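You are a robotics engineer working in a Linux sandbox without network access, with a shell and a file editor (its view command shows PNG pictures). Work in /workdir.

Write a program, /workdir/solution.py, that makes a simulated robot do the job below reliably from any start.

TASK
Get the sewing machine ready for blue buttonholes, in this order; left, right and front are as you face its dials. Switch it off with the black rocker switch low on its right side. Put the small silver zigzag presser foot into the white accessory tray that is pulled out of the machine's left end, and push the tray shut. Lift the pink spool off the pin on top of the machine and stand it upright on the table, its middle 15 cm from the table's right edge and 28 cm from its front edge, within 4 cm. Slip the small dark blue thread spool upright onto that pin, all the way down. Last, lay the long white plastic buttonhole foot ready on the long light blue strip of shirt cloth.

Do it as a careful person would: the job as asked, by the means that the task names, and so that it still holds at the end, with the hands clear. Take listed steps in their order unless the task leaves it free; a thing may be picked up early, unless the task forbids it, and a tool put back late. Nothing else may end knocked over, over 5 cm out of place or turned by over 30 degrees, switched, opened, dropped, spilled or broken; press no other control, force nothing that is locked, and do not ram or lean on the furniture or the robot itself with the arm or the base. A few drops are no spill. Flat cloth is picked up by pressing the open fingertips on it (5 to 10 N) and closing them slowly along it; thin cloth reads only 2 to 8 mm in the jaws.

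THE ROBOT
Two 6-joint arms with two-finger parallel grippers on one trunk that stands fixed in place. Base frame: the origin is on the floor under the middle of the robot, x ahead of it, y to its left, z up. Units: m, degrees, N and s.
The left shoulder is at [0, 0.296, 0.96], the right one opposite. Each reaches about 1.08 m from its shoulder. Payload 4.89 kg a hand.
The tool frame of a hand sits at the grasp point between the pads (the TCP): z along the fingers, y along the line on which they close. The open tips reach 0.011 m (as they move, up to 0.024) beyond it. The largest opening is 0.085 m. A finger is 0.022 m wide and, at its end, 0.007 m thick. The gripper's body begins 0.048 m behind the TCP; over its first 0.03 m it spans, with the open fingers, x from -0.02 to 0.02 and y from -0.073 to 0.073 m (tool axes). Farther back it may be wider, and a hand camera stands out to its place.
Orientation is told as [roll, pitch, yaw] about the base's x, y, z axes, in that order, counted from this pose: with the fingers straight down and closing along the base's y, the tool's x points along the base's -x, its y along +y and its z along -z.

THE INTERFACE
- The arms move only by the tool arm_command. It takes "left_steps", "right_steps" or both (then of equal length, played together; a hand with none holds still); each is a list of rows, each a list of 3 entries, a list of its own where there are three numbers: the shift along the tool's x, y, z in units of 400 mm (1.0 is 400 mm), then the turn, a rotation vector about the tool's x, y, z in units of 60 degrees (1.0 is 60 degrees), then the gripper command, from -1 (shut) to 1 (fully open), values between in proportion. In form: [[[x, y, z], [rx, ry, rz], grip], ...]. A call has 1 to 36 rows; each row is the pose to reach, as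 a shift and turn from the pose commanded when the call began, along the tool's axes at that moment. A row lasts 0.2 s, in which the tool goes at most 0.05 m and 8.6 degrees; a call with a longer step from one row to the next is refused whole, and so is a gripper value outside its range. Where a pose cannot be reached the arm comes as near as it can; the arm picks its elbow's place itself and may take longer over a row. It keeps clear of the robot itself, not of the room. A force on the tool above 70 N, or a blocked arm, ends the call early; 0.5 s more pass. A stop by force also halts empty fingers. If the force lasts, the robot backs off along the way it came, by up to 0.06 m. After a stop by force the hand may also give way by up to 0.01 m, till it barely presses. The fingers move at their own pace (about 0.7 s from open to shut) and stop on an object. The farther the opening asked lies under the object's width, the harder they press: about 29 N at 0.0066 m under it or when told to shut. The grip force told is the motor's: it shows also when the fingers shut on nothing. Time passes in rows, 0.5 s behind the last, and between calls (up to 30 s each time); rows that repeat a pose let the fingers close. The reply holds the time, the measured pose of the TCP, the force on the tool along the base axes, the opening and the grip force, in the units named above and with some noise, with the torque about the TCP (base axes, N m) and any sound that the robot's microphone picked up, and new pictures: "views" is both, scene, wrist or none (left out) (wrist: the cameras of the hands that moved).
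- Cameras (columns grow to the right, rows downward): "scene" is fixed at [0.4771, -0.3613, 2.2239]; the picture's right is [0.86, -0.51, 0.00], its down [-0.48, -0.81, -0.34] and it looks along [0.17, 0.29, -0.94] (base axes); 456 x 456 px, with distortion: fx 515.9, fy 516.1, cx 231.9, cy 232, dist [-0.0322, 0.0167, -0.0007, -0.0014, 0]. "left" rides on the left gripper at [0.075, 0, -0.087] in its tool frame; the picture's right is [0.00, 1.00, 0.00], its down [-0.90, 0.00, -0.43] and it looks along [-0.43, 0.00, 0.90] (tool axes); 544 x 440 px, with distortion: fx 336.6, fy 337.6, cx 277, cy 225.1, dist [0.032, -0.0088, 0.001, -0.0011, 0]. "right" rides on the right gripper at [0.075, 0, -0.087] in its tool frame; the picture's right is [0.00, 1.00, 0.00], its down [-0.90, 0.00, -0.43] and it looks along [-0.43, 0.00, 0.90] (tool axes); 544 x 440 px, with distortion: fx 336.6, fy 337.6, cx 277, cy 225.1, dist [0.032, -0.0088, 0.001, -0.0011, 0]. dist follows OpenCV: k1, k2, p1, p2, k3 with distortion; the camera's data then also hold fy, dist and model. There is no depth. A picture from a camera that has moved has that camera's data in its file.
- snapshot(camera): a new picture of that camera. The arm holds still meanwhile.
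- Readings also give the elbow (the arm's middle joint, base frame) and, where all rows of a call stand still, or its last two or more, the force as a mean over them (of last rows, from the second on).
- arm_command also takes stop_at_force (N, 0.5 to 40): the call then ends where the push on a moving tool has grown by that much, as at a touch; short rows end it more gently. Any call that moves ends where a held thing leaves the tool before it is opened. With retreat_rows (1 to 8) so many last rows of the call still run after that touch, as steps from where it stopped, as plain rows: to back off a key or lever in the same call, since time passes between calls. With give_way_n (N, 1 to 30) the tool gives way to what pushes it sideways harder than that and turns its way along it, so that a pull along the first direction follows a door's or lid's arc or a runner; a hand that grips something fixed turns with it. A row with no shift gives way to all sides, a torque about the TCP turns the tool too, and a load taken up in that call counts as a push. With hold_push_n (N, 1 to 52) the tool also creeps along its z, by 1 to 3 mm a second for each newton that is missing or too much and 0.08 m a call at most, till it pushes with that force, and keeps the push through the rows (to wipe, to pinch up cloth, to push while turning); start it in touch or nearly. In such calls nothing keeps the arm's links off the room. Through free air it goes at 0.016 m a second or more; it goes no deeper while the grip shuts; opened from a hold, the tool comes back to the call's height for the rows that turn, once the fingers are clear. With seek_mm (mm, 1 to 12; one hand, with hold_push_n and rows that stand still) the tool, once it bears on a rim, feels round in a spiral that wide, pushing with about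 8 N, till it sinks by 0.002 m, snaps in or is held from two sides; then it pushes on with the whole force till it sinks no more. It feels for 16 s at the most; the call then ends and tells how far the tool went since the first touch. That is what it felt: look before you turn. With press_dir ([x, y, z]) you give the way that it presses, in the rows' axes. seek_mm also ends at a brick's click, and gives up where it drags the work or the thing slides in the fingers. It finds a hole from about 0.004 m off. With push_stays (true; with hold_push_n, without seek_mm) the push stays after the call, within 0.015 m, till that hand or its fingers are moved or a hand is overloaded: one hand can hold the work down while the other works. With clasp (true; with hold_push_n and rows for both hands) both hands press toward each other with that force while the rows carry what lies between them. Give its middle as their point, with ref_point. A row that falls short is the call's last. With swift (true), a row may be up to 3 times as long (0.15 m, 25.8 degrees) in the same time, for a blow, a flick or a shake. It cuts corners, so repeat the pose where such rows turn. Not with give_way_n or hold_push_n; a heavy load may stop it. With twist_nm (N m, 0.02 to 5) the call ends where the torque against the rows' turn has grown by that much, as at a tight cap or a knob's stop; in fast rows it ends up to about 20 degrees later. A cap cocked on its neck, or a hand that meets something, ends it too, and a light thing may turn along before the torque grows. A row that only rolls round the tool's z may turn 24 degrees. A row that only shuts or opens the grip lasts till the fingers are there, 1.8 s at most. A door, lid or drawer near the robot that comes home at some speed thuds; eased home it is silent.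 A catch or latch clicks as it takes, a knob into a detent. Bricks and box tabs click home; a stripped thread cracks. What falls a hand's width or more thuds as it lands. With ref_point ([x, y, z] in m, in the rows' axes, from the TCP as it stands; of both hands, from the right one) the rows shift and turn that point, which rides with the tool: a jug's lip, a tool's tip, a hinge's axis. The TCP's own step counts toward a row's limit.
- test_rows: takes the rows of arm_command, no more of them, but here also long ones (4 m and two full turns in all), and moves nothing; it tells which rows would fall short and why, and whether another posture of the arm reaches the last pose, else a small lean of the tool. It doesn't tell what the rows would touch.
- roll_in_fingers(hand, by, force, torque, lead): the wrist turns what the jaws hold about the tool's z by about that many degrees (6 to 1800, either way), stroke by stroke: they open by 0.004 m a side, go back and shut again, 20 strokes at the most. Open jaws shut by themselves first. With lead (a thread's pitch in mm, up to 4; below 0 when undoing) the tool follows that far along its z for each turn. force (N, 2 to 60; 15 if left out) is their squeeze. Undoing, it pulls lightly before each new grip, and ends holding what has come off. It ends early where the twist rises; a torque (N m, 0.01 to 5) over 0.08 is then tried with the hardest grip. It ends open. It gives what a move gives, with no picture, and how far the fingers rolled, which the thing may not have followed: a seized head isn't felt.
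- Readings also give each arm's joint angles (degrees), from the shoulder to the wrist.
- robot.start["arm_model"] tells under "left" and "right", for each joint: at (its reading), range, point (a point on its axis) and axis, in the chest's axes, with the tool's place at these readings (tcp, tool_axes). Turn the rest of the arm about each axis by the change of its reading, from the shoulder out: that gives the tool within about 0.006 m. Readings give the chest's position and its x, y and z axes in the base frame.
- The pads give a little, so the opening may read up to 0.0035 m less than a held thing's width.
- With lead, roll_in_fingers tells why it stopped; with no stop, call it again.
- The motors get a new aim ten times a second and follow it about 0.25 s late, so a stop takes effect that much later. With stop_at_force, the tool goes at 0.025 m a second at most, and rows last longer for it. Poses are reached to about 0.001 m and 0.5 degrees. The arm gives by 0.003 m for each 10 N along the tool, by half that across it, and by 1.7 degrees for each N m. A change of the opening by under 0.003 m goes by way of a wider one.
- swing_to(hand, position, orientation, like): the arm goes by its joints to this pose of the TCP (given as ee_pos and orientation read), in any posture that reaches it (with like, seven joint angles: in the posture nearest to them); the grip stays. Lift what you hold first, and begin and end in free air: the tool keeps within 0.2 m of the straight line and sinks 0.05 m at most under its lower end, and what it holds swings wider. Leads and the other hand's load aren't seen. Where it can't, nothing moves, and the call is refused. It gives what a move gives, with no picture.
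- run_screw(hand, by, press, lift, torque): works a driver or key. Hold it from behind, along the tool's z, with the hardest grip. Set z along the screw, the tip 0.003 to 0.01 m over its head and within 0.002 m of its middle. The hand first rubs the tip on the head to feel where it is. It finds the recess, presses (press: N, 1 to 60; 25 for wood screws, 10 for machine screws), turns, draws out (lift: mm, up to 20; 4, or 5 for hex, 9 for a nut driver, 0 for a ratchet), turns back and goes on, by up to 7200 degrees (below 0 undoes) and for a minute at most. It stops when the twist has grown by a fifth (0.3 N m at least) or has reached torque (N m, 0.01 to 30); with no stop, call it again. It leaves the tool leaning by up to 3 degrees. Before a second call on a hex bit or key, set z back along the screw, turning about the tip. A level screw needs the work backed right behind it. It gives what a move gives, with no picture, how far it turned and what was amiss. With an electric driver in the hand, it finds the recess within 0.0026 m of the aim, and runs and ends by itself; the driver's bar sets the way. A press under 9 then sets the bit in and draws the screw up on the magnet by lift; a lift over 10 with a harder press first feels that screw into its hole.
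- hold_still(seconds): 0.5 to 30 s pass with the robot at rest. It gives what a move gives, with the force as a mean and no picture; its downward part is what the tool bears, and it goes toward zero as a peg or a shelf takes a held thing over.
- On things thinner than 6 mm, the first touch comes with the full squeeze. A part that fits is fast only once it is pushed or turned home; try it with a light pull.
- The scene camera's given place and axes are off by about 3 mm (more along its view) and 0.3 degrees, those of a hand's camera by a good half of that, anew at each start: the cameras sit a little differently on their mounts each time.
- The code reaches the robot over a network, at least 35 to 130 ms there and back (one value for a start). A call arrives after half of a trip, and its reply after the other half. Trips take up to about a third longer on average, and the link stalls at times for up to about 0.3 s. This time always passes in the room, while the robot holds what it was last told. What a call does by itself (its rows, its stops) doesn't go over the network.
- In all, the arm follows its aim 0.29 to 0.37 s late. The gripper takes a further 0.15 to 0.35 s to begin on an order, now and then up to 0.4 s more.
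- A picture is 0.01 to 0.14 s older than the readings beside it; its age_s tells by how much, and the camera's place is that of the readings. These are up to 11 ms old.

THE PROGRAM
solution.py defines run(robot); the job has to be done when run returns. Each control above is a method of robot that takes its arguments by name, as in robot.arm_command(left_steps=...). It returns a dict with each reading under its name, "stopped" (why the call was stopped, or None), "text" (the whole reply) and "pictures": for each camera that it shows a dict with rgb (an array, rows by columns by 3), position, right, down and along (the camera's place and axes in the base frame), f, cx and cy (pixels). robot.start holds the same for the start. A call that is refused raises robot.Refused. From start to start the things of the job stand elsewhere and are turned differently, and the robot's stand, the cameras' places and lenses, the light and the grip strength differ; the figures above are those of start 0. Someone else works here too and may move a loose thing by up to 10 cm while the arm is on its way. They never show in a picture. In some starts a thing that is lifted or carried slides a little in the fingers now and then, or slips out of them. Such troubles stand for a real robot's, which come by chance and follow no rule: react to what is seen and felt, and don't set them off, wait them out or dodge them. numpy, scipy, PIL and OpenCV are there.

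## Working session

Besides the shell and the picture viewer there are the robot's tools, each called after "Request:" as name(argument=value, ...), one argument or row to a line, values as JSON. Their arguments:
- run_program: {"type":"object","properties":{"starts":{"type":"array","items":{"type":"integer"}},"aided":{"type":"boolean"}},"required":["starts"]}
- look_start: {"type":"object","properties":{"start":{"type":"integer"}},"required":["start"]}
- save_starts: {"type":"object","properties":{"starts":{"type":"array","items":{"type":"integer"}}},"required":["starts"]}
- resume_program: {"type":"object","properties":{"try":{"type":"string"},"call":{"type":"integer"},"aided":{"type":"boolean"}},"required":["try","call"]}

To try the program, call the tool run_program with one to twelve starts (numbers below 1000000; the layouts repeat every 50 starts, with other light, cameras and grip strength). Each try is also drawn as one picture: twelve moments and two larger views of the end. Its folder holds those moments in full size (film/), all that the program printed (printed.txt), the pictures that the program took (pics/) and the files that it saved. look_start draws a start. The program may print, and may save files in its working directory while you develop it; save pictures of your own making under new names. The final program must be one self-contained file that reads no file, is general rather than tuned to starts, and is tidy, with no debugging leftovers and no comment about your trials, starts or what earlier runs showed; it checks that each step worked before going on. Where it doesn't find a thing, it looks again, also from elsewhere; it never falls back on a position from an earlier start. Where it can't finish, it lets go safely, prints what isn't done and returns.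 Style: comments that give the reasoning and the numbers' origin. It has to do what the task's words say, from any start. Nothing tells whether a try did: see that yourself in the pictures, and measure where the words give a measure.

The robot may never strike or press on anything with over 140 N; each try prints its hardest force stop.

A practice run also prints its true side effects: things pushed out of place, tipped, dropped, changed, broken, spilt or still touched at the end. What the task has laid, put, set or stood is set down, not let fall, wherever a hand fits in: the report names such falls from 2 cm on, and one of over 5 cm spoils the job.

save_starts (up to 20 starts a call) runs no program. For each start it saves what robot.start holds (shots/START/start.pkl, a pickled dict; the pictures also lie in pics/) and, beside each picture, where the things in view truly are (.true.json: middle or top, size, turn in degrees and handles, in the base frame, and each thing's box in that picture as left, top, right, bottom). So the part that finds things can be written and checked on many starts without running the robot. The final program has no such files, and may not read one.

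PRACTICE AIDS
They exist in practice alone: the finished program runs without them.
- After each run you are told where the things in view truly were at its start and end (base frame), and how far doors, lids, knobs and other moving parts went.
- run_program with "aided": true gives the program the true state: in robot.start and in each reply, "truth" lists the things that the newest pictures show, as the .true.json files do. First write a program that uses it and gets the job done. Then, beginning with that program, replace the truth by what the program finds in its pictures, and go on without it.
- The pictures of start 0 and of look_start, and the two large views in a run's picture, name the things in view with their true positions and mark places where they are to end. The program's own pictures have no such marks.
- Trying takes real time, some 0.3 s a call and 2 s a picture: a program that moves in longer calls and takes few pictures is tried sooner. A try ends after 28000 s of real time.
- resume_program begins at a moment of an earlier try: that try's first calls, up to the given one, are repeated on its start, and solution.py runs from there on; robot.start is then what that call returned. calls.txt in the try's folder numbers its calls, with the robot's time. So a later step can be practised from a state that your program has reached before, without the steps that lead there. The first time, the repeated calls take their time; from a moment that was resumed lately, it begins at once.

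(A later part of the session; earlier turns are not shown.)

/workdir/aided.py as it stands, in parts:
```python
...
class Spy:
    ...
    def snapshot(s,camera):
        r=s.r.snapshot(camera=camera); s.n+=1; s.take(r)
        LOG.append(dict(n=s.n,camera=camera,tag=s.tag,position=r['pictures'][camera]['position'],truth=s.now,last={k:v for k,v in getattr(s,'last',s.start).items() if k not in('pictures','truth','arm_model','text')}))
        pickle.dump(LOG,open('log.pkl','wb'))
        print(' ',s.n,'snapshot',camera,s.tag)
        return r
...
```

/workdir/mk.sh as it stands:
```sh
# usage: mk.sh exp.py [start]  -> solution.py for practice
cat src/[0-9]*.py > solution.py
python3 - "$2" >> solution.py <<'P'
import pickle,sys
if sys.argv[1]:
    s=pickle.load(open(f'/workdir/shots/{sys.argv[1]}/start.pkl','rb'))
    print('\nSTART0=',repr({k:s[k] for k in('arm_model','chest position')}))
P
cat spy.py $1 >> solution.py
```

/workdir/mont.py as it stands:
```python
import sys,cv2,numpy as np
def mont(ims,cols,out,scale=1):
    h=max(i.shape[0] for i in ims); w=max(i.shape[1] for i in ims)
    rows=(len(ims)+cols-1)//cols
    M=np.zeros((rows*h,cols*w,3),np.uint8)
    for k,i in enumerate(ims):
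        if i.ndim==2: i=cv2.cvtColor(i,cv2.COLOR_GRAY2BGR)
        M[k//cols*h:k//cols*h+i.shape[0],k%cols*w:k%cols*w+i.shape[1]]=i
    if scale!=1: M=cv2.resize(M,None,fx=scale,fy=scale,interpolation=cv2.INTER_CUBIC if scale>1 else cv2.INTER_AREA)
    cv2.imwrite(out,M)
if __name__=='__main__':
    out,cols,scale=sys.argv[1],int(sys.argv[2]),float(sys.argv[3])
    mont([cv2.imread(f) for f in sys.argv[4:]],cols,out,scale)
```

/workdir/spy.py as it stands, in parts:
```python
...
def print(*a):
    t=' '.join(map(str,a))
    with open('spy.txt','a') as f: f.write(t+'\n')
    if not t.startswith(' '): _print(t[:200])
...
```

View /workdir/v/a.png

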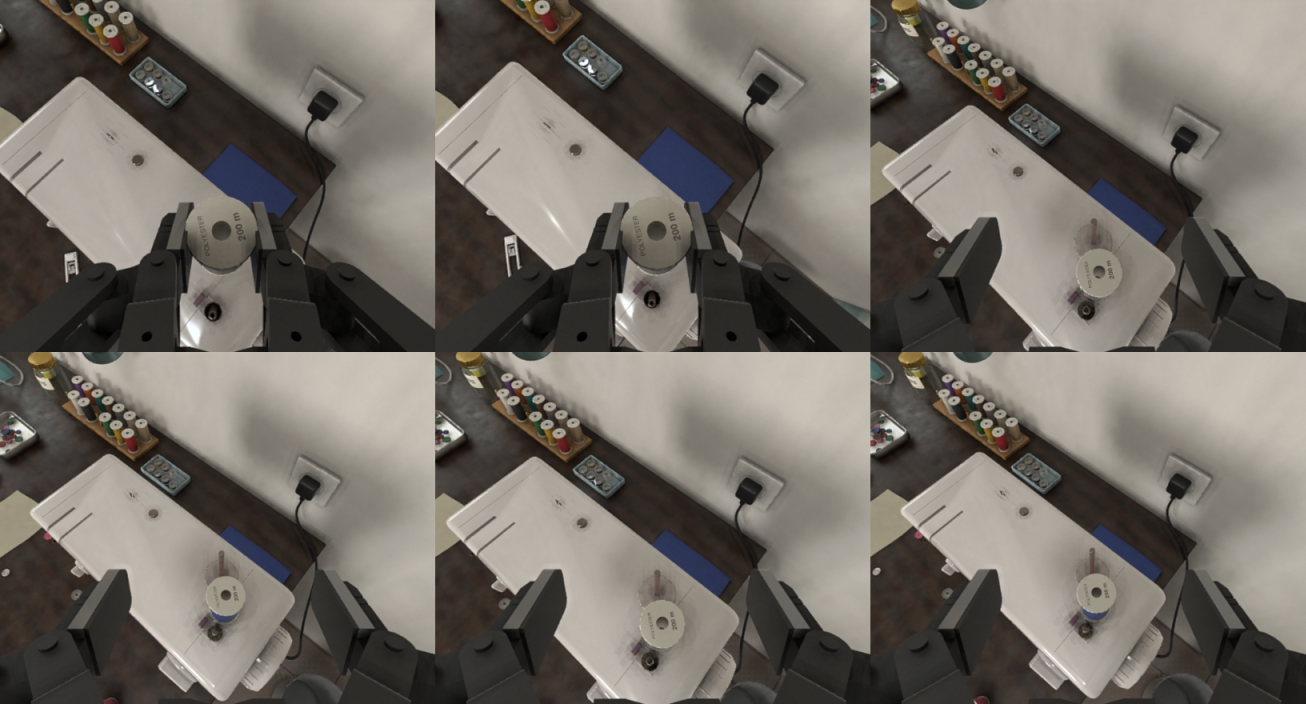

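View /workdir/v/b.png

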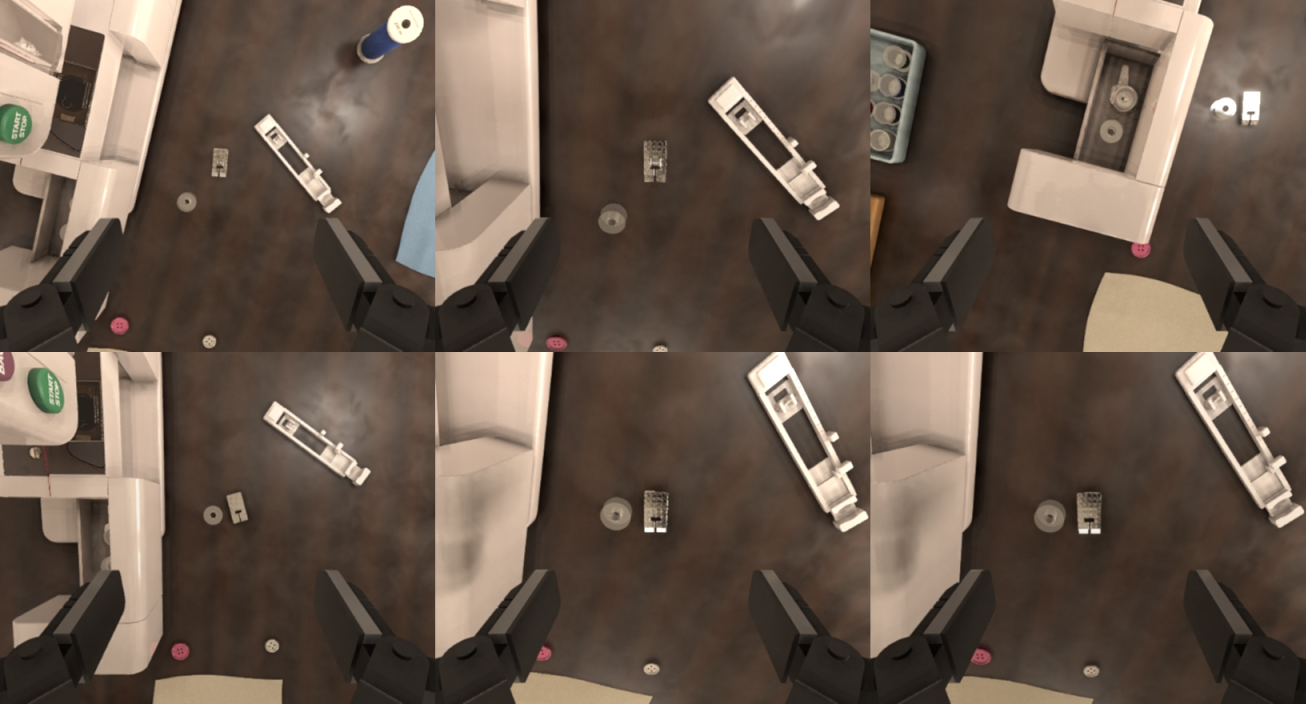

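```bash
cd /workdir && cp -r src src_bak_1230 && echo "" > e_none.py && sh mk.sh e_none.py && tail -3 solution.py && cat setup.py | head -60 && cat src/10_picture.py
```

```text
_run=run
def run(robot): _run(Spy(robot))

def setup(robot,P):
    robot=Spy(robot); robot.start={**START0,**robot.start}; room=Room()
    L,R=Hand(robot,'left',room),Hand(robot,'right',room); L.other,R.other=R,L
    M=room.machine=level_pose(*P,0,0); room.table=M.shifted(vec(-.515,-.074,0))
    return robot,room,L,R,M
# ---------------------------------------------------------------------------------------------
# Pictures, and fitting the outline of a known thing to them
# ---------------------------------------------------------------------------------------------

class Picture:
    """A picture with its camera's pose (x right, y down, z along the view)."""

    def __init__(self, data, mount_error=None):
        self.rgb = np.asarray(data["rgb"], np.float32)
        axes = np.column_stack([data["right"], data["down"], data["along"]])
        self.camera = Pose(np.array(data["position"], float), Rotation.from_matrix(axes).as_matrix())
        self.mount_error = mount_error or Pose(np.zeros(3), np.eye(3))
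        self.camera = self.camera @ self.mount_error
        self.focal = vec(data["f"], data.get("fy", data["f"]))
        self.centre = vec(data["cx"], data["cy"])
        self.distortion = np.array(data.get("dist", np.zeros(5)), float)
        self.size = vec(*self.rgb.shape[1::-1])
        self.grey = self.rgb.mean(axis=2)
        self.shade = np.sqrt(self.grey)   # the grain is about even in this, and dark edges count more
        self.free = np.ones(self.grey.shape, np.uint8)   # 0 where the own hand is in the way

    def pixels(self, points, camera=None):
        """Where points of the base frame show."""
        seen = (camera or self.camera).local(points)
        depth = np.maximum(seen[..., 2], 1e-3)
        # The distortion's polynomial folds back far outside the picture, hence the clipping.
        x, y = np.clip(seen[..., 0] / depth, -1.5, 1.5), np.clip(seen[..., 1] / depth, -1.5, 1.5)
        k1, k2, p1, p2, k3 = self.distortion
        r2 = x * x + y * y
        radial = 1 + r2 * (k1 + r2 * (k2 + r2 * k3))
        bent = np.stack([x * radial + 2 * p1 * x * y + p2 * (r2 + 2 * x * x),
                         y * radial + 2 * p2 * x * y + p1 * (r2 + 2 * y * y)], axis=-1)
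        return bent * self.focal + self.centre

    def rays(self, pixels):
        pixels = np.asarray(pixels, float)
        flat = cv2.undistortPoints(((pixels - self.centre) / self.focal).reshape(-1, 1, 2),
                                   np.eye(3), self.distortion).reshape(pixels.shape)
        return np.concatenate([flat, np.ones_like(flat[..., :1])], axis=-1) @ self.camera.R.T

    def on_plane(self, pixels, point, normal=UP):
        """Where the pixels' rays meet the plane through `point`."""
        rays = self.rays(pixels)
        return self.camera.p + rays * ((point - self.camera.p) @ normal / (rays @ normal))[..., None]

    def hide(self, points, camera=None):
        """Mark the hull of these points as not showing what lies behind them."""
        cv2.fillConvexPoly(self.free, cv2.convexHull(np.int32(self.pixels(points, camera)).reshape(-1, 2)), 0)

    def shows(self, points, camera=None):
        return nearest(self.free, self.pixels(points, camera)) > 0

    def ratio(self, a, b):
        """The logarithm of the ratio of two colour channels (0 red, 1 green, 2 blue). It does not
        change with the brightness, and a colour cast only shifts it."""
        smooth = cv2.GaussianBlur(self.rgb, (0, 0), 0.8) + 6   # the 6 quiets the grain in black
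        return np.log(smooth[..., a] / smooth[..., b])

    def purple(self):
        """The panel reads about 0.5 in red and 0.1 in blue over green; wood is as red but lacks the
        blue, and the machine's white stays under 0.2 in both."""
        red, blue = self.ratio(0, 1), self.ratio(2, 1)
        return (red + blue > 0.3) & (red > 0.15) & (blue > -0.12)


def nearest(channel, pixels):
    """The channel's values at these pixels; 0 outside the picture."""
    column, row = np.rint(pixels[..., 0]).astype(int), np.rint(pixels[..., 1]).astype(int)
    inside = (column >= 0) & (column < channel.shape[1]) & (row >= 0) & (row < channel.shape[0])
    return channel[row * inside, column * inside] * inside


def sample(channel, pixels):
    return map_coordinates(channel, [pixels[..., 1], pixels[..., 0]], order=1, mode="nearest")


def disc(radius):
    return cv2.getStructuringElement(cv2.MORPH_ELLIPSE, (2 * radius + 1,) * 2)


def edge(a, b, bright, count):
    """Samples of the straight edge from a to b. Each is three points: one on the edge, one just
    farther along it and one just beside it, in the direction `bright`."""
    a, b = np.array(a, float), np.array(b, float)
    at = a + np.linspace(0, 1, count)[:, None] * (b - a)
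    return np.stack([at, at + 1e-4 * unit(b - a), at + 1e-4 * unit(np.array(bright, float))], axis=1)


def rim(radius, z, angles, bright_inside=True):
    """Samples of a level circle round the z axis, in the form that `edge` gives."""
    angles = np.radians(angles)
    out = np.stack([np.cos(angles), np.sin(angles), np.zeros_like(angles)], axis=1)
    at = radius * out + z * UP
    return np.stack([at, at + 1e-4 * np.cross(UP, out), at + (-1e-4 if bright_inside else 1e-4) * out], axis=1)


def directions(samples):
    """The places of projected edge samples, and unit vectors along them and to their bright side."""
    at = samples[:, 0]
    along = unit(samples[:, 1] - at + 1e-12)
    normal = along[:, ::-1] * [1, -1]
    return at, along, normal * np.sign(np.sum(normal * (samples[:, 2] - at), axis=1))[:, None]


def step_across(channel, samples, width):
    """How much brighter it is `width` pixels to the bright side of each sample than to the other."""
    at, _, normal = directions(samples)
    return sample(channel, at + width * normal) - sample(channel, at - width * normal)


def find_edges(channel, samples, reach, contrast):
    """Search `reach` pixels to both sides of each projected sample for the steepest rise toward
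    its bright side. Gives the places, the normals and which samples showed a rise of `contrast`."""
    at, along, normal = directions(samples)
    offsets = np.arange(-reach - 2, reach + 2.1, 0.5)
    line = at[:, None] + offsets[:, None] * normal[:, None]
    profile = np.mean([sample(channel, line + k * along[:, None]) for k in (-1, 0, 1)], axis=0)
    # With this smoothing a sharp step of height h gives a slope of about h / 4 a sample.
    rise = 4 * gaussian_filter1d(profile, 1.3, axis=1, order=1)[:, 3:-3]
    rows, peak = np.arange(len(at)), np.argmax(rise[:, 1:-1], axis=1) + 1
    before, top, after = rise[rows, peak - 1], rise[rows, peak], rise[rows, peak + 1]
    shift = 0.5 * (before - after) / np.minimum(before - 2 * top + after, -1e-9)
    place = at + (offsets[peak + 3] + 0.5 * np.clip(shift, -1, 1))[:, None] * normal
    inside = np.all((place >= 2) & (place <= vec(*channel.shape[::-1]) - 3), axis=1)
    return place, normal, inside & (top >= np.maximum(before, after)) & (top > contrast)


Fit = namedtuple("Fit", "values support")


def fit_outline(views, start, spread, reaches, tolerance=1.0):
    """Move an outline till it lies on the pictures' edges.

    views:   (channel, contrast, function from the parameters to projected edge samples)
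    spread:  how far each parameter is expected to be off; it holds those that the edges don't fix
    reaches: search widths in pixels, coarse to fine
    Gives the parameters and the share of the samples that end within `tolerance` of an edge."""
    start, spread = np.array(start, float), np.array(spread, float)
    steps = np.zeros(len(start))
    for reach in reaches:
        found = [find_edges(channel, outline(start + steps * spread), reach, contrast)
                 for channel, contrast, outline in views]

        def misses(trial):
            return np.concatenate([np.sum((outline(start + trial * spread)[:, 0] - place) * normal, axis=1)[seen]
                                   for (_, _, outline), (place, normal, seen) in zip(views, found)])

        # Cauchy's loss lets edges of other things, which some samples catch, count for little.
        steps = least_squares(lambda trial: np.r_[misses(trial), 0.3 * trial], steps,
                              loss="cauchy", f_scale=max(0.4, reach / 5), max_nfev=30).x
    total = sum(len(seen) for _, _, seen in found)
    return Fit(start + steps * spread, np.sum(np.abs(misses(steps)) < tolerance) / total)
```

Request:
run_program(
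  starts=[169],
  aided=true,
)

```text
start 169: the program ran to its end; ended at 292 s after 177 calls; force stops 0; side effects: none; picture: runs/039_start169/film.png
truly, at the start (base frame, m): power switch middle [0.724, -0.199, 0.818], turned to 12.0 degrees (shut -12.0, open 12.0); zigzag presser foot middle [0.482, 0.107, 0.763], turned -32.0 degrees; accessory tray middle [0.721, 0.204, 0.812], slid to 0.1 (shut 0.0, open 0.1); thread spool middle [0.77, -0.126, 1.081], turned -59.0 degrees; table right end top [0.585, -0.01, 0.76], turned -90.0 degrees; thread spool middle [0.414, -0.059, 0.787], turned 134.0 degrees; spool pin top [0.77, -0.126, 1.054], turned -90.0 degrees; white buttonhole foot middle [0.556, 0.037, 0.764], turned 143.0 degrees; shirt placket strip middle [0.332, 0.015, 0.761]; thread tension dial middle [0.684, 0.013, 1.008], turned to -0.0 degrees (shut -50.0, open 50.0)
truly, at the end (base frame, m): accessory tray middle [0.721, 0.104, 0.812], slid to 0.0 (shut 0.0, open 0.1); thread spool middle [0.543, -0.072, 0.787], turned -59.0 degrees; table right end top [0.585, -0.01, 0.76], turned -90.0 degrees; thread spool middle [0.77, -0.127, 1.081], turned 54.0 degrees; spool pin top [0.77, -0.126, 1.054], turned -90.0 degrees; white buttonhole foot middle [0.335, 0.024, 0.765], turned 176.0 degrees; shirt placket strip middle [0.332, 0.015, 0.761]; winder spindle middle [0.726, -0.156, 1.06], turned to -0.0 degrees (shut 0.0, open 360.0); stitch dial middle [0.681, -0.146, 1.0], turned to -60.0 degrees (shut -100.0, open 100.0); bobbin winder middle [0.726, -0.149, 1.056], slid to 0.0 (shut 0.0, open 0.01); hand wheel middle [0.747, -0.209, 0.998], turned to 0.0 degrees (shut 0.0, open 360.0)
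truly, parts that move: power switch turns from -12 (shut) to 12 (open) degrees: 12 at the start, -12 to 12 on the way, -12 at the end; accessory tray slides from 0 (shut) to 100 (open) mm: 100 at the start, -0 to 100 on the way, 0 at the end; thread tension dial turns from -50 (shut) to 50 (open) degrees: -0 at the start, -0 to -0 on the way, -0 at the end; reverse key slides from 0 (shut) to 3 (open) mm: -0 at the start, -0 to -0 on the way, -0 at the end; winder spindle turns from 0 (shut) to 360 (open) degrees: -0 at the start, -0 to -0 on the way, -0 at the end; bobbin winder slides from 0 (shut) to 10 (open) mm: 0 at the start, 0 to 0 on the way, 0 at the end; stitch dial turns from -100 (shut) to 100 (open) degrees: -60 at the start, -60 to -60 on the way, -60 at the end; hand wheel turns from 0 (shut) to 360 (open) degrees: 0 at the start, 0 to 0 on the way, 0 at the end
All steps are done.
```

```bash
cd /workdir && cp final_0715.py solution.py; sed -n 128,160p runs/038_start169/calls.txt | tr '\n' ';'; echo; grep -n "find_pin\|fit_held\|lower_on" runs/039_start169/spy.txt | cut -c1-200 | tail -14; cat > probe.py <<'E'
def run(robot):
    s=robot.start
    print({k:v for k,v in s.items() if k.startswith('right') })
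    r=robot.snapshot(camera='right')
    th=r['truth']; th=th['things'] if isinstance(th,dict) else th
    for t in th:
        if 'spool' in t['name']: print(t)
E
cp probe.py solution.py; python3 mont.py v/a.png 3 0.8 runs/038_start169/pics/{144,149,160,166,175}_right.png $(ls runs/039_start169/pics/*_right.png | awk -F/ '$4>"161"' | head -1)
```

```text
128 217.3 s arm_command;129 219.4 s arm_command;130 220.7 s arm_command;131 222.0 s arm_command;132 222.0 s snapshot;133 223.7 s arm_command;134 226.3 s arm_command;135 243.6 s arm_command;136 244.7 s arm_command;137 244.7 s snapshot;138 245.9 s arm_command;139 247.0 s arm_command;140 248.1 s arm_command;141 249.2 s arm_command;142 251.5 s arm_command;143 268.8 s arm_command;144 269.9 s arm_command;145 269.9 s snapshot;146 271.2 s arm_command;147 272.2 s arm_command;148 274.3 s arm_command;149 290.4 s arm_command;150 291.7 s arm_command;151 294.1 s arm_command;152 295.9 s arm_command;153 297.5 s arm_command;154 299.0 s arm_command;155 299.4 s test_rows;156 301.2 s arm_command;157 302.3 s arm_command;158 302.4 s snapshot;159 303.5 s arm_command;160 303.5 s snapshot;
95:   = fit_held_spool P[0.5435, -0.071, 0.777] yaw -0.1 lean [0.0, -0.3] 0.1s
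128:  128 snapshot right mount_blue_spool/find_pin/measure_held
129:   = fit_held_spool P[0.7696, -0.1249, 1.1217] yaw -80.7 lean [-1.8, -1.6] 0.1s
130:  129 214.9 r 2 [0.7631, -0.1309, 1.1632] [0.3, 49.5, -139.7] F [-0.2, 0.1, -0.5] w 0.0279  find_pin
131:  130 219.0 r 17 stop=2.5 [0.7647, -0.1315, 1.1459] [0.3, 49.5, -139.7] F [0.1, 0.4, -0.6] w 0.0279  find_pin
132:  131 225.2 r 28 stop=4 [0.7642, -0.1315, 1.0975] [0.3, 49.6, -139.7] F [-0.2, 0.2, -0.4] w 0.0279 TOUCH lower_on_pin
133:  132 226.5 r 1 [0.7644, -0.1306, 1.0975] [0.3, 49.6, -139.7] F [0.6, -0.4, 0.4] w 0.0461  lower_on_pin
134:  133 228.2 r 5 [0.7472, -0.1446, 1.1761] [0.3, 49.6, -139.8] F [0.7, 0.3, 1.0] w 0.0461  lower_on_pin
```

View /workdir/v/a.png

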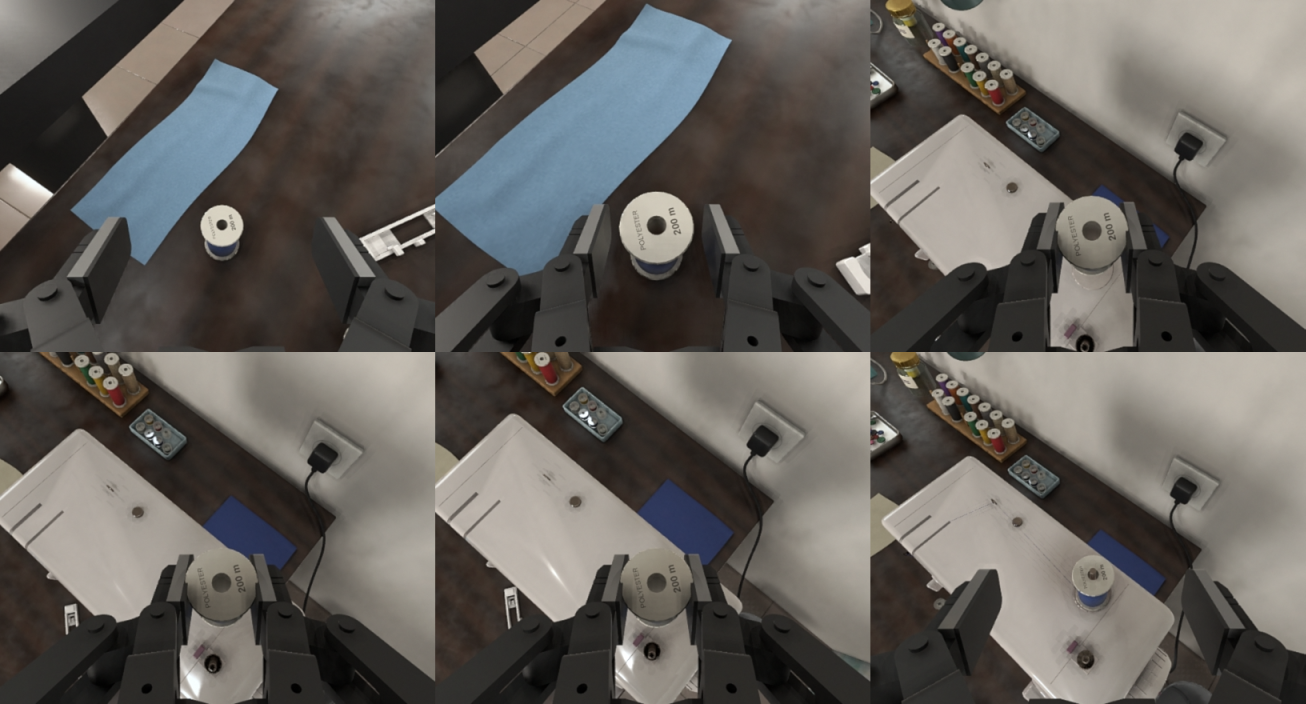

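Request:
resume_program(
  try="038_start169",
  call=131,
  aided=true,
)

```text
start 169: the program ran to its end; ended at 222 s after 1 calls; force stops 0; side effects: spool blue is still touched; picture: runs/040_start169/film.png
truly, at the start (base frame, m): power switch middle [0.724, -0.199, 0.818], turned to 12.0 degrees (shut -12.0, open 12.0); zigzag presser foot middle [0.482, 0.107, 0.763], turned -32.0 degrees; accessory tray middle [0.721, 0.204, 0.812], slid to 0.1 (shut 0.0, open 0.1); thread spool middle [0.77, -0.126, 1.081], turned -59.0 degrees; table right end top [0.585, -0.01, 0.76], turned -90.0 degrees; thread spool middle [0.414, -0.059, 0.787], turned 134.0 degrees; spool pin top [0.77, -0.126, 1.054], turned -90.0 degrees; white buttonhole foot middle [0.556, 0.037, 0.764], turned 143.0 degrees; shirt placket strip middle [0.332, 0.015, 0.761]; thread tension dial middle [0.684, 0.013, 1.008], turned to -0.0 degrees (shut -50.0, open 50.0)
truly, at the end (base frame, m): zigzag presser foot middle [0.732, 0.074, 0.796], turned 91.0 degrees; accessory tray top [0.729, 0.062, 0.782], turned -90.0 degrees; accessory tray middle [0.721, 0.104, 0.812], slid to 0.0 (shut 0.0, open 0.1); thread spool middle [0.543, -0.072, 0.787], turned -60.0 degrees; table right end top [0.585, -0.01, 0.76], turned -90.0 degrees; thread spool middle [0.768, -0.126, 1.147], turned 54.0 degrees; white buttonhole foot middle [0.556, 0.037, 0.764], turned 143.0 degrees; shirt placket strip middle [0.332, 0.015, 0.761]; winder spindle middle [0.726, -0.156, 1.06], turned to -0.0 degrees (shut 0.0, open 360.0); bobbin winder middle [0.726, -0.149, 1.056], slid to 0.0 (shut 0.0, open 0.01); stitch dial middle [0.681, -0.146, 1.0], turned to -60.0 degrees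 (shut -100.0, open 100.0); hand wheel middle [0.747, -0.209, 0.998], turned to 0.0 degrees (shut 0.0, open 360.0); thread tension dial middle [0.684, 0.013, 1.008], turned to -0.0 degrees (shut -50.0, open 50.0); thread take-up lever middle [0.702, 0.048, 1.025], turned to 0.0 degrees (shut 0.0, open 48.0); stitch length dial middle [0.681, -0.146, 0.928], turned to 45.0 degrees (shut -90.0, open 90.0); sewing machine middle [0.742, -0.02, 0.937], turned -90.0 degrees
truly, parts that move: power switch turns from -12 (shut) to 12 (open) degrees: 12 at the start, -12 to 12 on the way, -12 at the end; accessory tray slides from 0 (shut) to 100 (open) mm: 100 at the start, -0 to 100 on the way, 0 at the end; thread tension dial turns from -50 (shut) to 50 (open) degrees: -0 at the start, -0 to -0 on the way, -0 at the end; reverse key slides from 0 (shut) to 3 (open) mm: -0 at the start, -0 to -0 on the way, -0 at the end; winder spindle turns from 0 (shut) to 360 (open) degrees: -0 at the start, -0 to -0 on the way, -0 at the end; bobbin winder slides from 0 (shut) to 10 (open) mm: 0 at the start, 0 to 0 on the way, 0 at the end; stitch dial turns from -100 (shut) to 100 (open) degrees: -60 at the start, -60 to -60 on the way, -60 at the end; hand wheel turns from 0 (shut) to 360 (open) degrees: 0 at the start, 0 to 0 on the way, 0 at the end
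{'right_ee_pos': [0.7628, -0.131, 1.1642], 'right_orientation': [0.0, 51.8, -139.9], 'right_contact_force': [-0.9, 0.0, -0.2], 'right_wrist_torque': [0.02, -0.01, 0.01], 'right_opening': 0.0279, 'right_grip_force': 33.1, 'right_joint angles': [3.3, 17.0, 0.0, 91.4, 153.8, 62.0, 155.2], 'right_elbow': [0.1846, -0.403, 1.3686], "right joints allow a turn about the tool's z of": [20.0, -330.0]}
{'name': 'thread spool', 'centre': [0.543, -0.072, 0.787], 'size': [0.029, 0.029, 0.054], 'yaw': -60.0, 'tilt': 0, 'foot_top_z': [0.76, 0.814]}
{'name': 'thread spool', 'centre': [0.768, -0.126, 1.147], 'size': [0.029, 0.029, 0.054], 'yaw': 54.0, 'tilt': 4, 'foot_top_z': [1.119, 1.176]}
{'name': 'spool pin', 'top': [0.77, -0.126, 1.054], 'size': [0.034, 0.034], 'yaw': -90.0}
```

Request:
resume_program(
  try="038_start169",
  call=136,
  aided=true,
)

```text
start 169: the program ran to its end; ended at 245 s after 1 calls; force stops 0; side effects: spool blue is still touched; picture: runs/041_start169/film.png
truly, at the start (base frame, m): power switch middle [0.724, -0.199, 0.818], turned to 12.0 degrees (shut -12.0, open 12.0); zigzag presser foot middle [0.482, 0.107, 0.763], turned -32.0 degrees; accessory tray middle [0.721, 0.204, 0.812], slid to 0.1 (shut 0.0, open 0.1); thread spool middle [0.77, -0.126, 1.081], turned -59.0 degrees; table right end top [0.585, -0.01, 0.76], turned -90.0 degrees; thread spool middle [0.414, -0.059, 0.787], turned 134.0 degrees; spool pin top [0.77, -0.126, 1.054], turned -90.0 degrees; white buttonhole foot middle [0.556, 0.037, 0.764], turned 143.0 degrees; shirt placket strip middle [0.332, 0.015, 0.761]; thread tension dial middle [0.684, 0.013, 1.008], turned to -0.0 degrees (shut -50.0, open 50.0)
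truly, at the end (base frame, m): accessory tray middle [0.721, 0.104, 0.812], slid to 0.0 (shut 0.0, open 0.1); thread spool middle [0.543, -0.072, 0.787], turned -60.0 degrees; table right end top [0.585, -0.01, 0.76], turned -90.0 degrees; thread spool middle [0.767, -0.13, 1.147], turned 54.0 degrees; white buttonhole foot middle [0.556, 0.037, 0.764], turned 143.0 degrees; shirt placket strip middle [0.332, 0.015, 0.761]; winder spindle middle [0.726, -0.156, 1.06], turned to -0.0 degrees (shut 0.0, open 360.0); bobbin winder middle [0.726, -0.149, 1.056], slid to 0.0 (shut 0.0, open 0.01); hand wheel middle [0.747, -0.209, 0.998], turned to 0.0 degrees (shut 0.0, open 360.0); stitch dial middle [0.681, -0.146, 1.0], turned to -60.0 degrees (shut -100.0, open 100.0); thread tension dial middle [0.684, 0.013, 1.008], turned to -0.0 degrees (shut -50.0, open 50.0); stitch length dial middle [0.681, -0.146, 0.928], turned to 45.0 degrees (shut -90.0, open 90.0); sewing machine middle [0.742, -0.02, 0.937], turned -90.0 degrees; reverse key middle [0.687, 0.075, 0.972], slid to -0.0 (shut 0.0, open 0.003); start and stop key middle [0.687, 0.075, 0.946], slid to -0.0 (shut 0.0, open 0.003); presser foot holder middle [0.767, 0.05, 0.879], slid to 0.0001 (shut 0.0, open 0.007)
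truly, parts that move: power switch turns from -12 (shut) to 12 (open) degrees: 12 at the start, 12 to 12 on the way, 12 at the end; accessory tray slides from 0 (shut) to 100 (open) mm: 100 at the start, 0 to 100 on the way, 0 at the end; thread tension dial turns from -50 (shut) to 50 (open) degrees: -0 at the start, -0 to -0 on the way, -0 at the end; bobbin winder slides from 0 (shut) to 10 (open) mm: 0 at the start, 0 to 0 on the way, 0 at the end; stitch dial turns from -100 (shut) to 100 (open) degrees: -60 at the start, -60 to -60 on the way, -60 at the end; hand wheel turns from 0 (shut) to 360 (open) degrees: 0 at the start, 0 to 0 on the way, 0 at the end; thread take-up lever turns from 0 (shut) to 48 (open) degrees: 0 at the start, 0 to 0 on the way, 0 at the end; stitch length dial turns from -90 (shut) to 90 (open) degrees: 45 at the start, 45 to 45 on the way, 45 at the end
{'right_ee_pos': [0.764, -0.1322, 1.1646], 'right_orientation': [0.0, 40.8, -139.8], 'right_contact_force': [-0.9, -0.2, 0.8], 'right_wrist_torque': [-0.03, 0.0, 0.0], 'right_opening': 0.0281, 'right_grip_force': 32.6, 'right_joint angles': [5.0, 17.9, 0.0, 83.0, 136.2, 67.9, 152.0], 'right_elbow': [0.191, -0.4034, 1.3655], "right joints allow a turn about the tool's z of": [20.0, -320.0]}
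{'name': 'thread spool', 'centre': [0.543, -0.072, 0.787], 'size': [0.029, 0.029, 0.054], 'yaw': -60.0, 'tilt': 0, 'foot_top_z': [0.76, 0.814]}
{'name': 'thread spool', 'centre': [0.767, -0.13, 1.147], 'size': [0.029, 0.029, 0.054], 'yaw': 54.0, 'tilt': 6, 'foot_top_z': [1.118, 1.175]}
```

Request:
resume_program(
  try="038_start169",
  call=144,
  aided=true,
)

```text
start 169: the program ran to its end; ended at 270 s after 1 calls; force stops 0; side effects: spool blue is still touched; picture: runs/042_start169/film.png
truly, at the start (base frame, m): power switch middle [0.724, -0.199, 0.818], turned to 12.0 degrees (shut -12.0, open 12.0); zigzag presser foot middle [0.482, 0.107, 0.763], turned -32.0 degrees; accessory tray middle [0.721, 0.204, 0.812], slid to 0.1 (shut 0.0, open 0.1); thread spool middle [0.77, -0.126, 1.081], turned -59.0 degrees; table right end top [0.585, -0.01, 0.76], turned -90.0 degrees; thread spool middle [0.414, -0.059, 0.787], turned 134.0 degrees; spool pin top [0.77, -0.126, 1.054], turned -90.0 degrees; white buttonhole foot middle [0.556, 0.037, 0.764], turned 143.0 degrees; shirt placket strip middle [0.332, 0.015, 0.761]; thread tension dial middle [0.684, 0.013, 1.008], turned to -0.0 degrees (shut -50.0, open 50.0)
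truly, at the end (base frame, m): accessory tray middle [0.721, 0.104, 0.812], slid to 0.0 (shut 0.0, open 0.1); thread spool middle [0.543, -0.072, 0.787], turned -60.0 degrees; table right end top [0.585, -0.01, 0.76], turned -90.0 degrees; thread spool middle [0.764, -0.128, 1.148], turned 54.0 degrees; white buttonhole foot middle [0.556, 0.037, 0.764], turned 143.0 degrees; shirt placket strip middle [0.332, 0.015, 0.761]; winder spindle middle [0.726, -0.156, 1.06], turned to -0.0 degrees (shut 0.0, open 360.0); bobbin winder middle [0.726, -0.149, 1.056], slid to 0.0 (shut 0.0, open 0.01); stitch dial middle [0.681, -0.146, 1.0], turned to -60.0 degrees (shut -100.0, open 100.0); hand wheel middle [0.747, -0.209, 0.998], turned to 0.0 degrees (shut 0.0, open 360.0); thread tension dial middle [0.684, 0.013, 1.008], turned to -0.0 degrees (shut -50.0, open 50.0); stitch length dial middle [0.681, -0.146, 0.928], turned to 45.0 degrees (shut -90.0, open 90.0); sewing machine middle [0.742, -0.02, 0.937], turned -90.0 degrees; reverse key middle [0.687, 0.075, 0.972], slid to -0.0 (shut 0.0, open 0.003); start and stop key middle [0.687, 0.075, 0.946], slid to -0.0 (shut 0.0, open 0.003); presser foot holder middle [0.767, 0.05, 0.879], slid to 0.0001 (shut 0.0, open 0.007)
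truly, parts that move: power switch turns from -12 (shut) to 12 (open) degrees: 12 at the start, 12 to 12 on the way, 12 at the end; accessory tray slides from 0 (shut) to 100 (open) mm: 100 at the start, 0 to 100 on the way, 0 at the end; thread tension dial turns from -50 (shut) to 50 (open) degrees: -0 at the start, -0 to -0 on the way, -0 at the end; winder spindle turns from 0 (shut) to 360 (open) degrees: -0 at the start, -0 to -0 on the way, -0 at the end; bobbin winder slides from 0 (shut) to 10 (open) mm: 0 at the start, 0 to 0 on the way, 0 at the end; hand wheel turns from 0 (shut) to 360 (open) degrees: 0 at the start, 0 to 0 on the way, 0 at the end; stitch dial turns from -100 (shut) to 100 (open) degrees: -60 at the start, -60 to -60 on the way, -60 at the end; stitch length dial turns from -90 (shut) to 90 (open) degrees: 45 at the start, 45 to 45 on the way, 45 at the end
{'right_ee_pos': [0.7625, -0.1298, 1.1659], 'right_orientation': [-0.1, 36.5, -139.8], 'right_contact_force': [-0.9, 0.0, -0.2], 'right_wrist_torque': [0.02, -0.01, 0.01], 'right_opening': 0.0279, 'right_grip_force': 33.1, 'right_joint angles': [6.0, 18.7, 0.0, 79.2, 129.4, 70.4, 151.3], 'right_elbow': [0.1966, -0.396, 1.3646], "right joints allow a turn about the tool's z of": [20.0, -320.0]}
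{'name': 'thread spool', 'centre': [0.543, -0.072, 0.787], 'size': [0.029, 0.029, 0.054], 'yaw': -60.0, 'tilt': 0, 'foot_top_z': [0.76, 0.814]}
{'name': 'thread spool', 'centre': [0.764, -0.128, 1.148], 'size': [0.029, 0.029, 0.054], 'yaw': 54.0, 'tilt': 11, 'foot_top_z': [1.118, 1.178]}
```

Request:
resume_program(
  try="038_start169",
  call=149,
  aided=true,
)

```text
start 169: the program ran to its end; ended at 290 s after 1 calls; force stops 0; side effects: spool blue is still touched; picture: runs/043_start169/film.png
truly, at the start (base frame, m): power switch middle [0.724, -0.199, 0.818], turned to 12.0 degrees (shut -12.0, open 12.0); zigzag presser foot middle [0.482, 0.107, 0.763], turned -32.0 degrees; accessory tray middle [0.721, 0.204, 0.812], slid to 0.1 (shut 0.0, open 0.1); thread spool middle [0.77, -0.126, 1.081], turned -59.0 degrees; table right end top [0.585, -0.01, 0.76], turned -90.0 degrees; thread spool middle [0.414, -0.059, 0.787], turned 134.0 degrees; spool pin top [0.77, -0.126, 1.054], turned -90.0 degrees; white buttonhole foot middle [0.556, 0.037, 0.764], turned 143.0 degrees; shirt placket strip middle [0.332, 0.015, 0.761]; thread tension dial middle [0.684, 0.013, 1.008], turned to -0.0 degrees (shut -50.0, open 50.0)
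truly, at the end (base frame, m): accessory tray middle [0.721, 0.104, 0.812], slid to 0.0 (shut 0.0, open 0.1); thread spool middle [0.543, -0.072, 0.787], turned -60.0 degrees; table right end top [0.585, -0.01, 0.76], turned -90.0 degrees; thread spool middle [0.754, -0.141, 1.096], turned 55.0 degrees; white buttonhole foot middle [0.556, 0.037, 0.764], turned 143.0 degrees; shirt placket strip middle [0.332, 0.015, 0.761]; winder spindle middle [0.726, -0.156, 1.06], turned to -0.0 degrees (shut 0.0, open 360.0); bobbin winder middle [0.726, -0.149, 1.056], slid to 0.0 (shut 0.0, open 0.01); hand wheel middle [0.747, -0.209, 0.998], turned to 0.0 degrees (shut 0.0, open 360.0); stitch dial middle [0.681, -0.146, 1.0], turned to -60.0 degrees (shut -100.0, open 100.0); stitch length dial middle [0.681, -0.146, 0.928], turned to 45.0 degrees (shut -90.0, open 90.0); thread tension dial middle [0.684, 0.013, 1.008], turned to -0.0 degrees (shut -50.0, open 50.0); sewing machine middle [0.742, -0.02, 0.937], turned -90.0 degrees; reverse key middle [0.687, 0.075, 0.972], slid to -0.0 (shut 0.0, open 0.003); start and stop key middle [0.687, 0.075, 0.946], slid to -0.0 (shut 0.0, open 0.003); presser foot holder middle [0.767, 0.05, 0.879], slid to 0.0001 (shut 0.0, open 0.007)
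truly, parts that move: power switch turns from -12 (shut) to 12 (open) degrees: 12 at the start, 12 to 12 on the way, 12 at the end; accessory tray slides from 0 (shut) to 100 (open) mm: 100 at the start, 0 to 100 on the way, 0 at the end; thread tension dial turns from -50 (shut) to 50 (open) degrees: -0 at the start, -0 to -0 on the way, -0 at the end; winder spindle turns from 0 (shut) to 360 (open) degrees: -0 at the start, -0 to -0 on the way, -0 at the end; bobbin winder slides from 0 (shut) to 10 (open) mm: 0 at the start, 0 to 0 on the way, 0 at the end; stitch dial turns from -100 (shut) to 100 (open) degrees: -60 at the start, -60 to -60 on the way, -60 at the end; hand wheel turns from 0 (shut) to 360 (open) degrees: 0 at the start, 0 to 0 on the way, 0 at the end; stitch length dial turns from -90 (shut) to 90 (open) degrees: 45 at the start, 45 to 45 on the way, 45 at the end
{'right_ee_pos': [0.7533, -0.1417, 1.115], 'right_orientation': [-0.3, 33.0, -139.9], 'right_contact_force': [-0.8, -1.3, 0.9], 'right_mean force': [-0.7, -0.31, 2.38], 'right_wrist_torque': [0.05, 0.01, 0.01], 'right_opening': 0.0281, 'right_grip_force': 32.9, 'right_joint angles': [5.5, 19.2, 0.0, 84.2, 131.4, 71.7, 149.9], 'right_elbow': [0.1984, -0.3998, 1.361], "right joints allow a turn about the tool's z of": [20.0, -320.0]}
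{'name': 'thread spool', 'centre': [0.543, -0.072, 0.787], 'size': [0.029, 0.029, 0.054], 'yaw': -60.0, 'tilt': 0, 'foot_top_z': [0.76, 0.814]}
{'name': 'thread spool', 'centre': [0.754, -0.141, 1.096], 'size': [0.029, 0.029, 0.054], 'yaw': 55.0, 'tilt': 14, 'foot_top_z': [1.066, 1.127]}
```

```bash
cd /workdir && cp final_0715.py solution.py; ls runs/039_start169/pics | grep right.png | tr '\n' ' ' | cut -c150-; python3 - <<'E'
import cv2,numpy as np,glob
from mont import mont
fs=['runs/038_start169/pics/149_right.png','runs/038_start169/pics/160_right.png','runs/038_start169/pics/166_right.png','runs/038_start169/pics/175_right.png']
g=sorted(glob.glob('runs/039_start169/pics/*_right.png'))
fs+= [f for f in g if 145<int(f[-13:-10])<162]
print(fs)
mont([cv2.resize(cv2.imread(f)[230:370,207:347],None,fx=3,fy=3,interpolation=cv2.INTER_CUBIC) for f in fs],3,'v/a.png')
E
cat rep.py | head -40; cat runlog.py | head -40; cat ev.sh
```

```text
.png 129_right.png 131_right.png 135_right.png 139_right.png 143_right.png 155_right.png 166_right.png 207_right.png 
['runs/038_start169/pics/149_right.png', 'runs/038_start169/pics/160_right.png', 'runs/038_start169/pics/166_right.png', 'runs/038_start169/pics/175_right.png', 'runs/039_start169/pics/155_right.png']
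def rep(f,a,b):
    f='/workdir/src/'+f if '/' not in f else f
    s=open(f).read(); assert s.count(a)==1,(f,a,s.count(a)); open(f,'w').write(s.replace(a,b))
import pickle,glob,os
def runlog(d):
    L=pickle.load(open(d+'/log.pkl','rb'))
    fs=[f[:-4] for f in sorted(glob.glob(d+'/pics/*.png'),key=lambda f:int(os.path.basename(f).split('_')[0])) if not os.path.basename(f).startswith('000_')]
    for l,f in zip(L,fs): l['path']=f
    return [l for l in L if 'path' in l]
if __name__=='__main__':
    import sys,cv2
    from mont import mont
    L=runlog(sys.argv[1]); ims=[]
    for l in L:
        if any(k in l['tag'] for k in sys.argv[4:]) or len(sys.argv)<5:
            im=cv2.imread(l['path']+'.png'); cv2.putText(im,os.path.basename(l['path'])+' '+l['tag'],(4,16),0,.55,(0,255,255),1,cv2.LINE_AA); ims.append(im)
    mont(ims,int(sys.argv[2]),'v/a.png',float(sys.argv[3])); print(len(ims))
# ev.sh before after dirs...
B=$1; A=$2; shift; shift
for d in "$@"; do if grep -q "^Trouble\|^Stopped" $d/spy.txt; then echo "== $d"; sed 's/  */ /g' $d/spy.txt | grep -v "snapshot" | sed 's/stopped in row \([0-9]*\) ([a-z]* hand):/row \1/; s/; the commanded pose.* / /' | cut -c1-190 | grep -B$B -A$A "^Trouble\|^Stopped"; fi; done
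```

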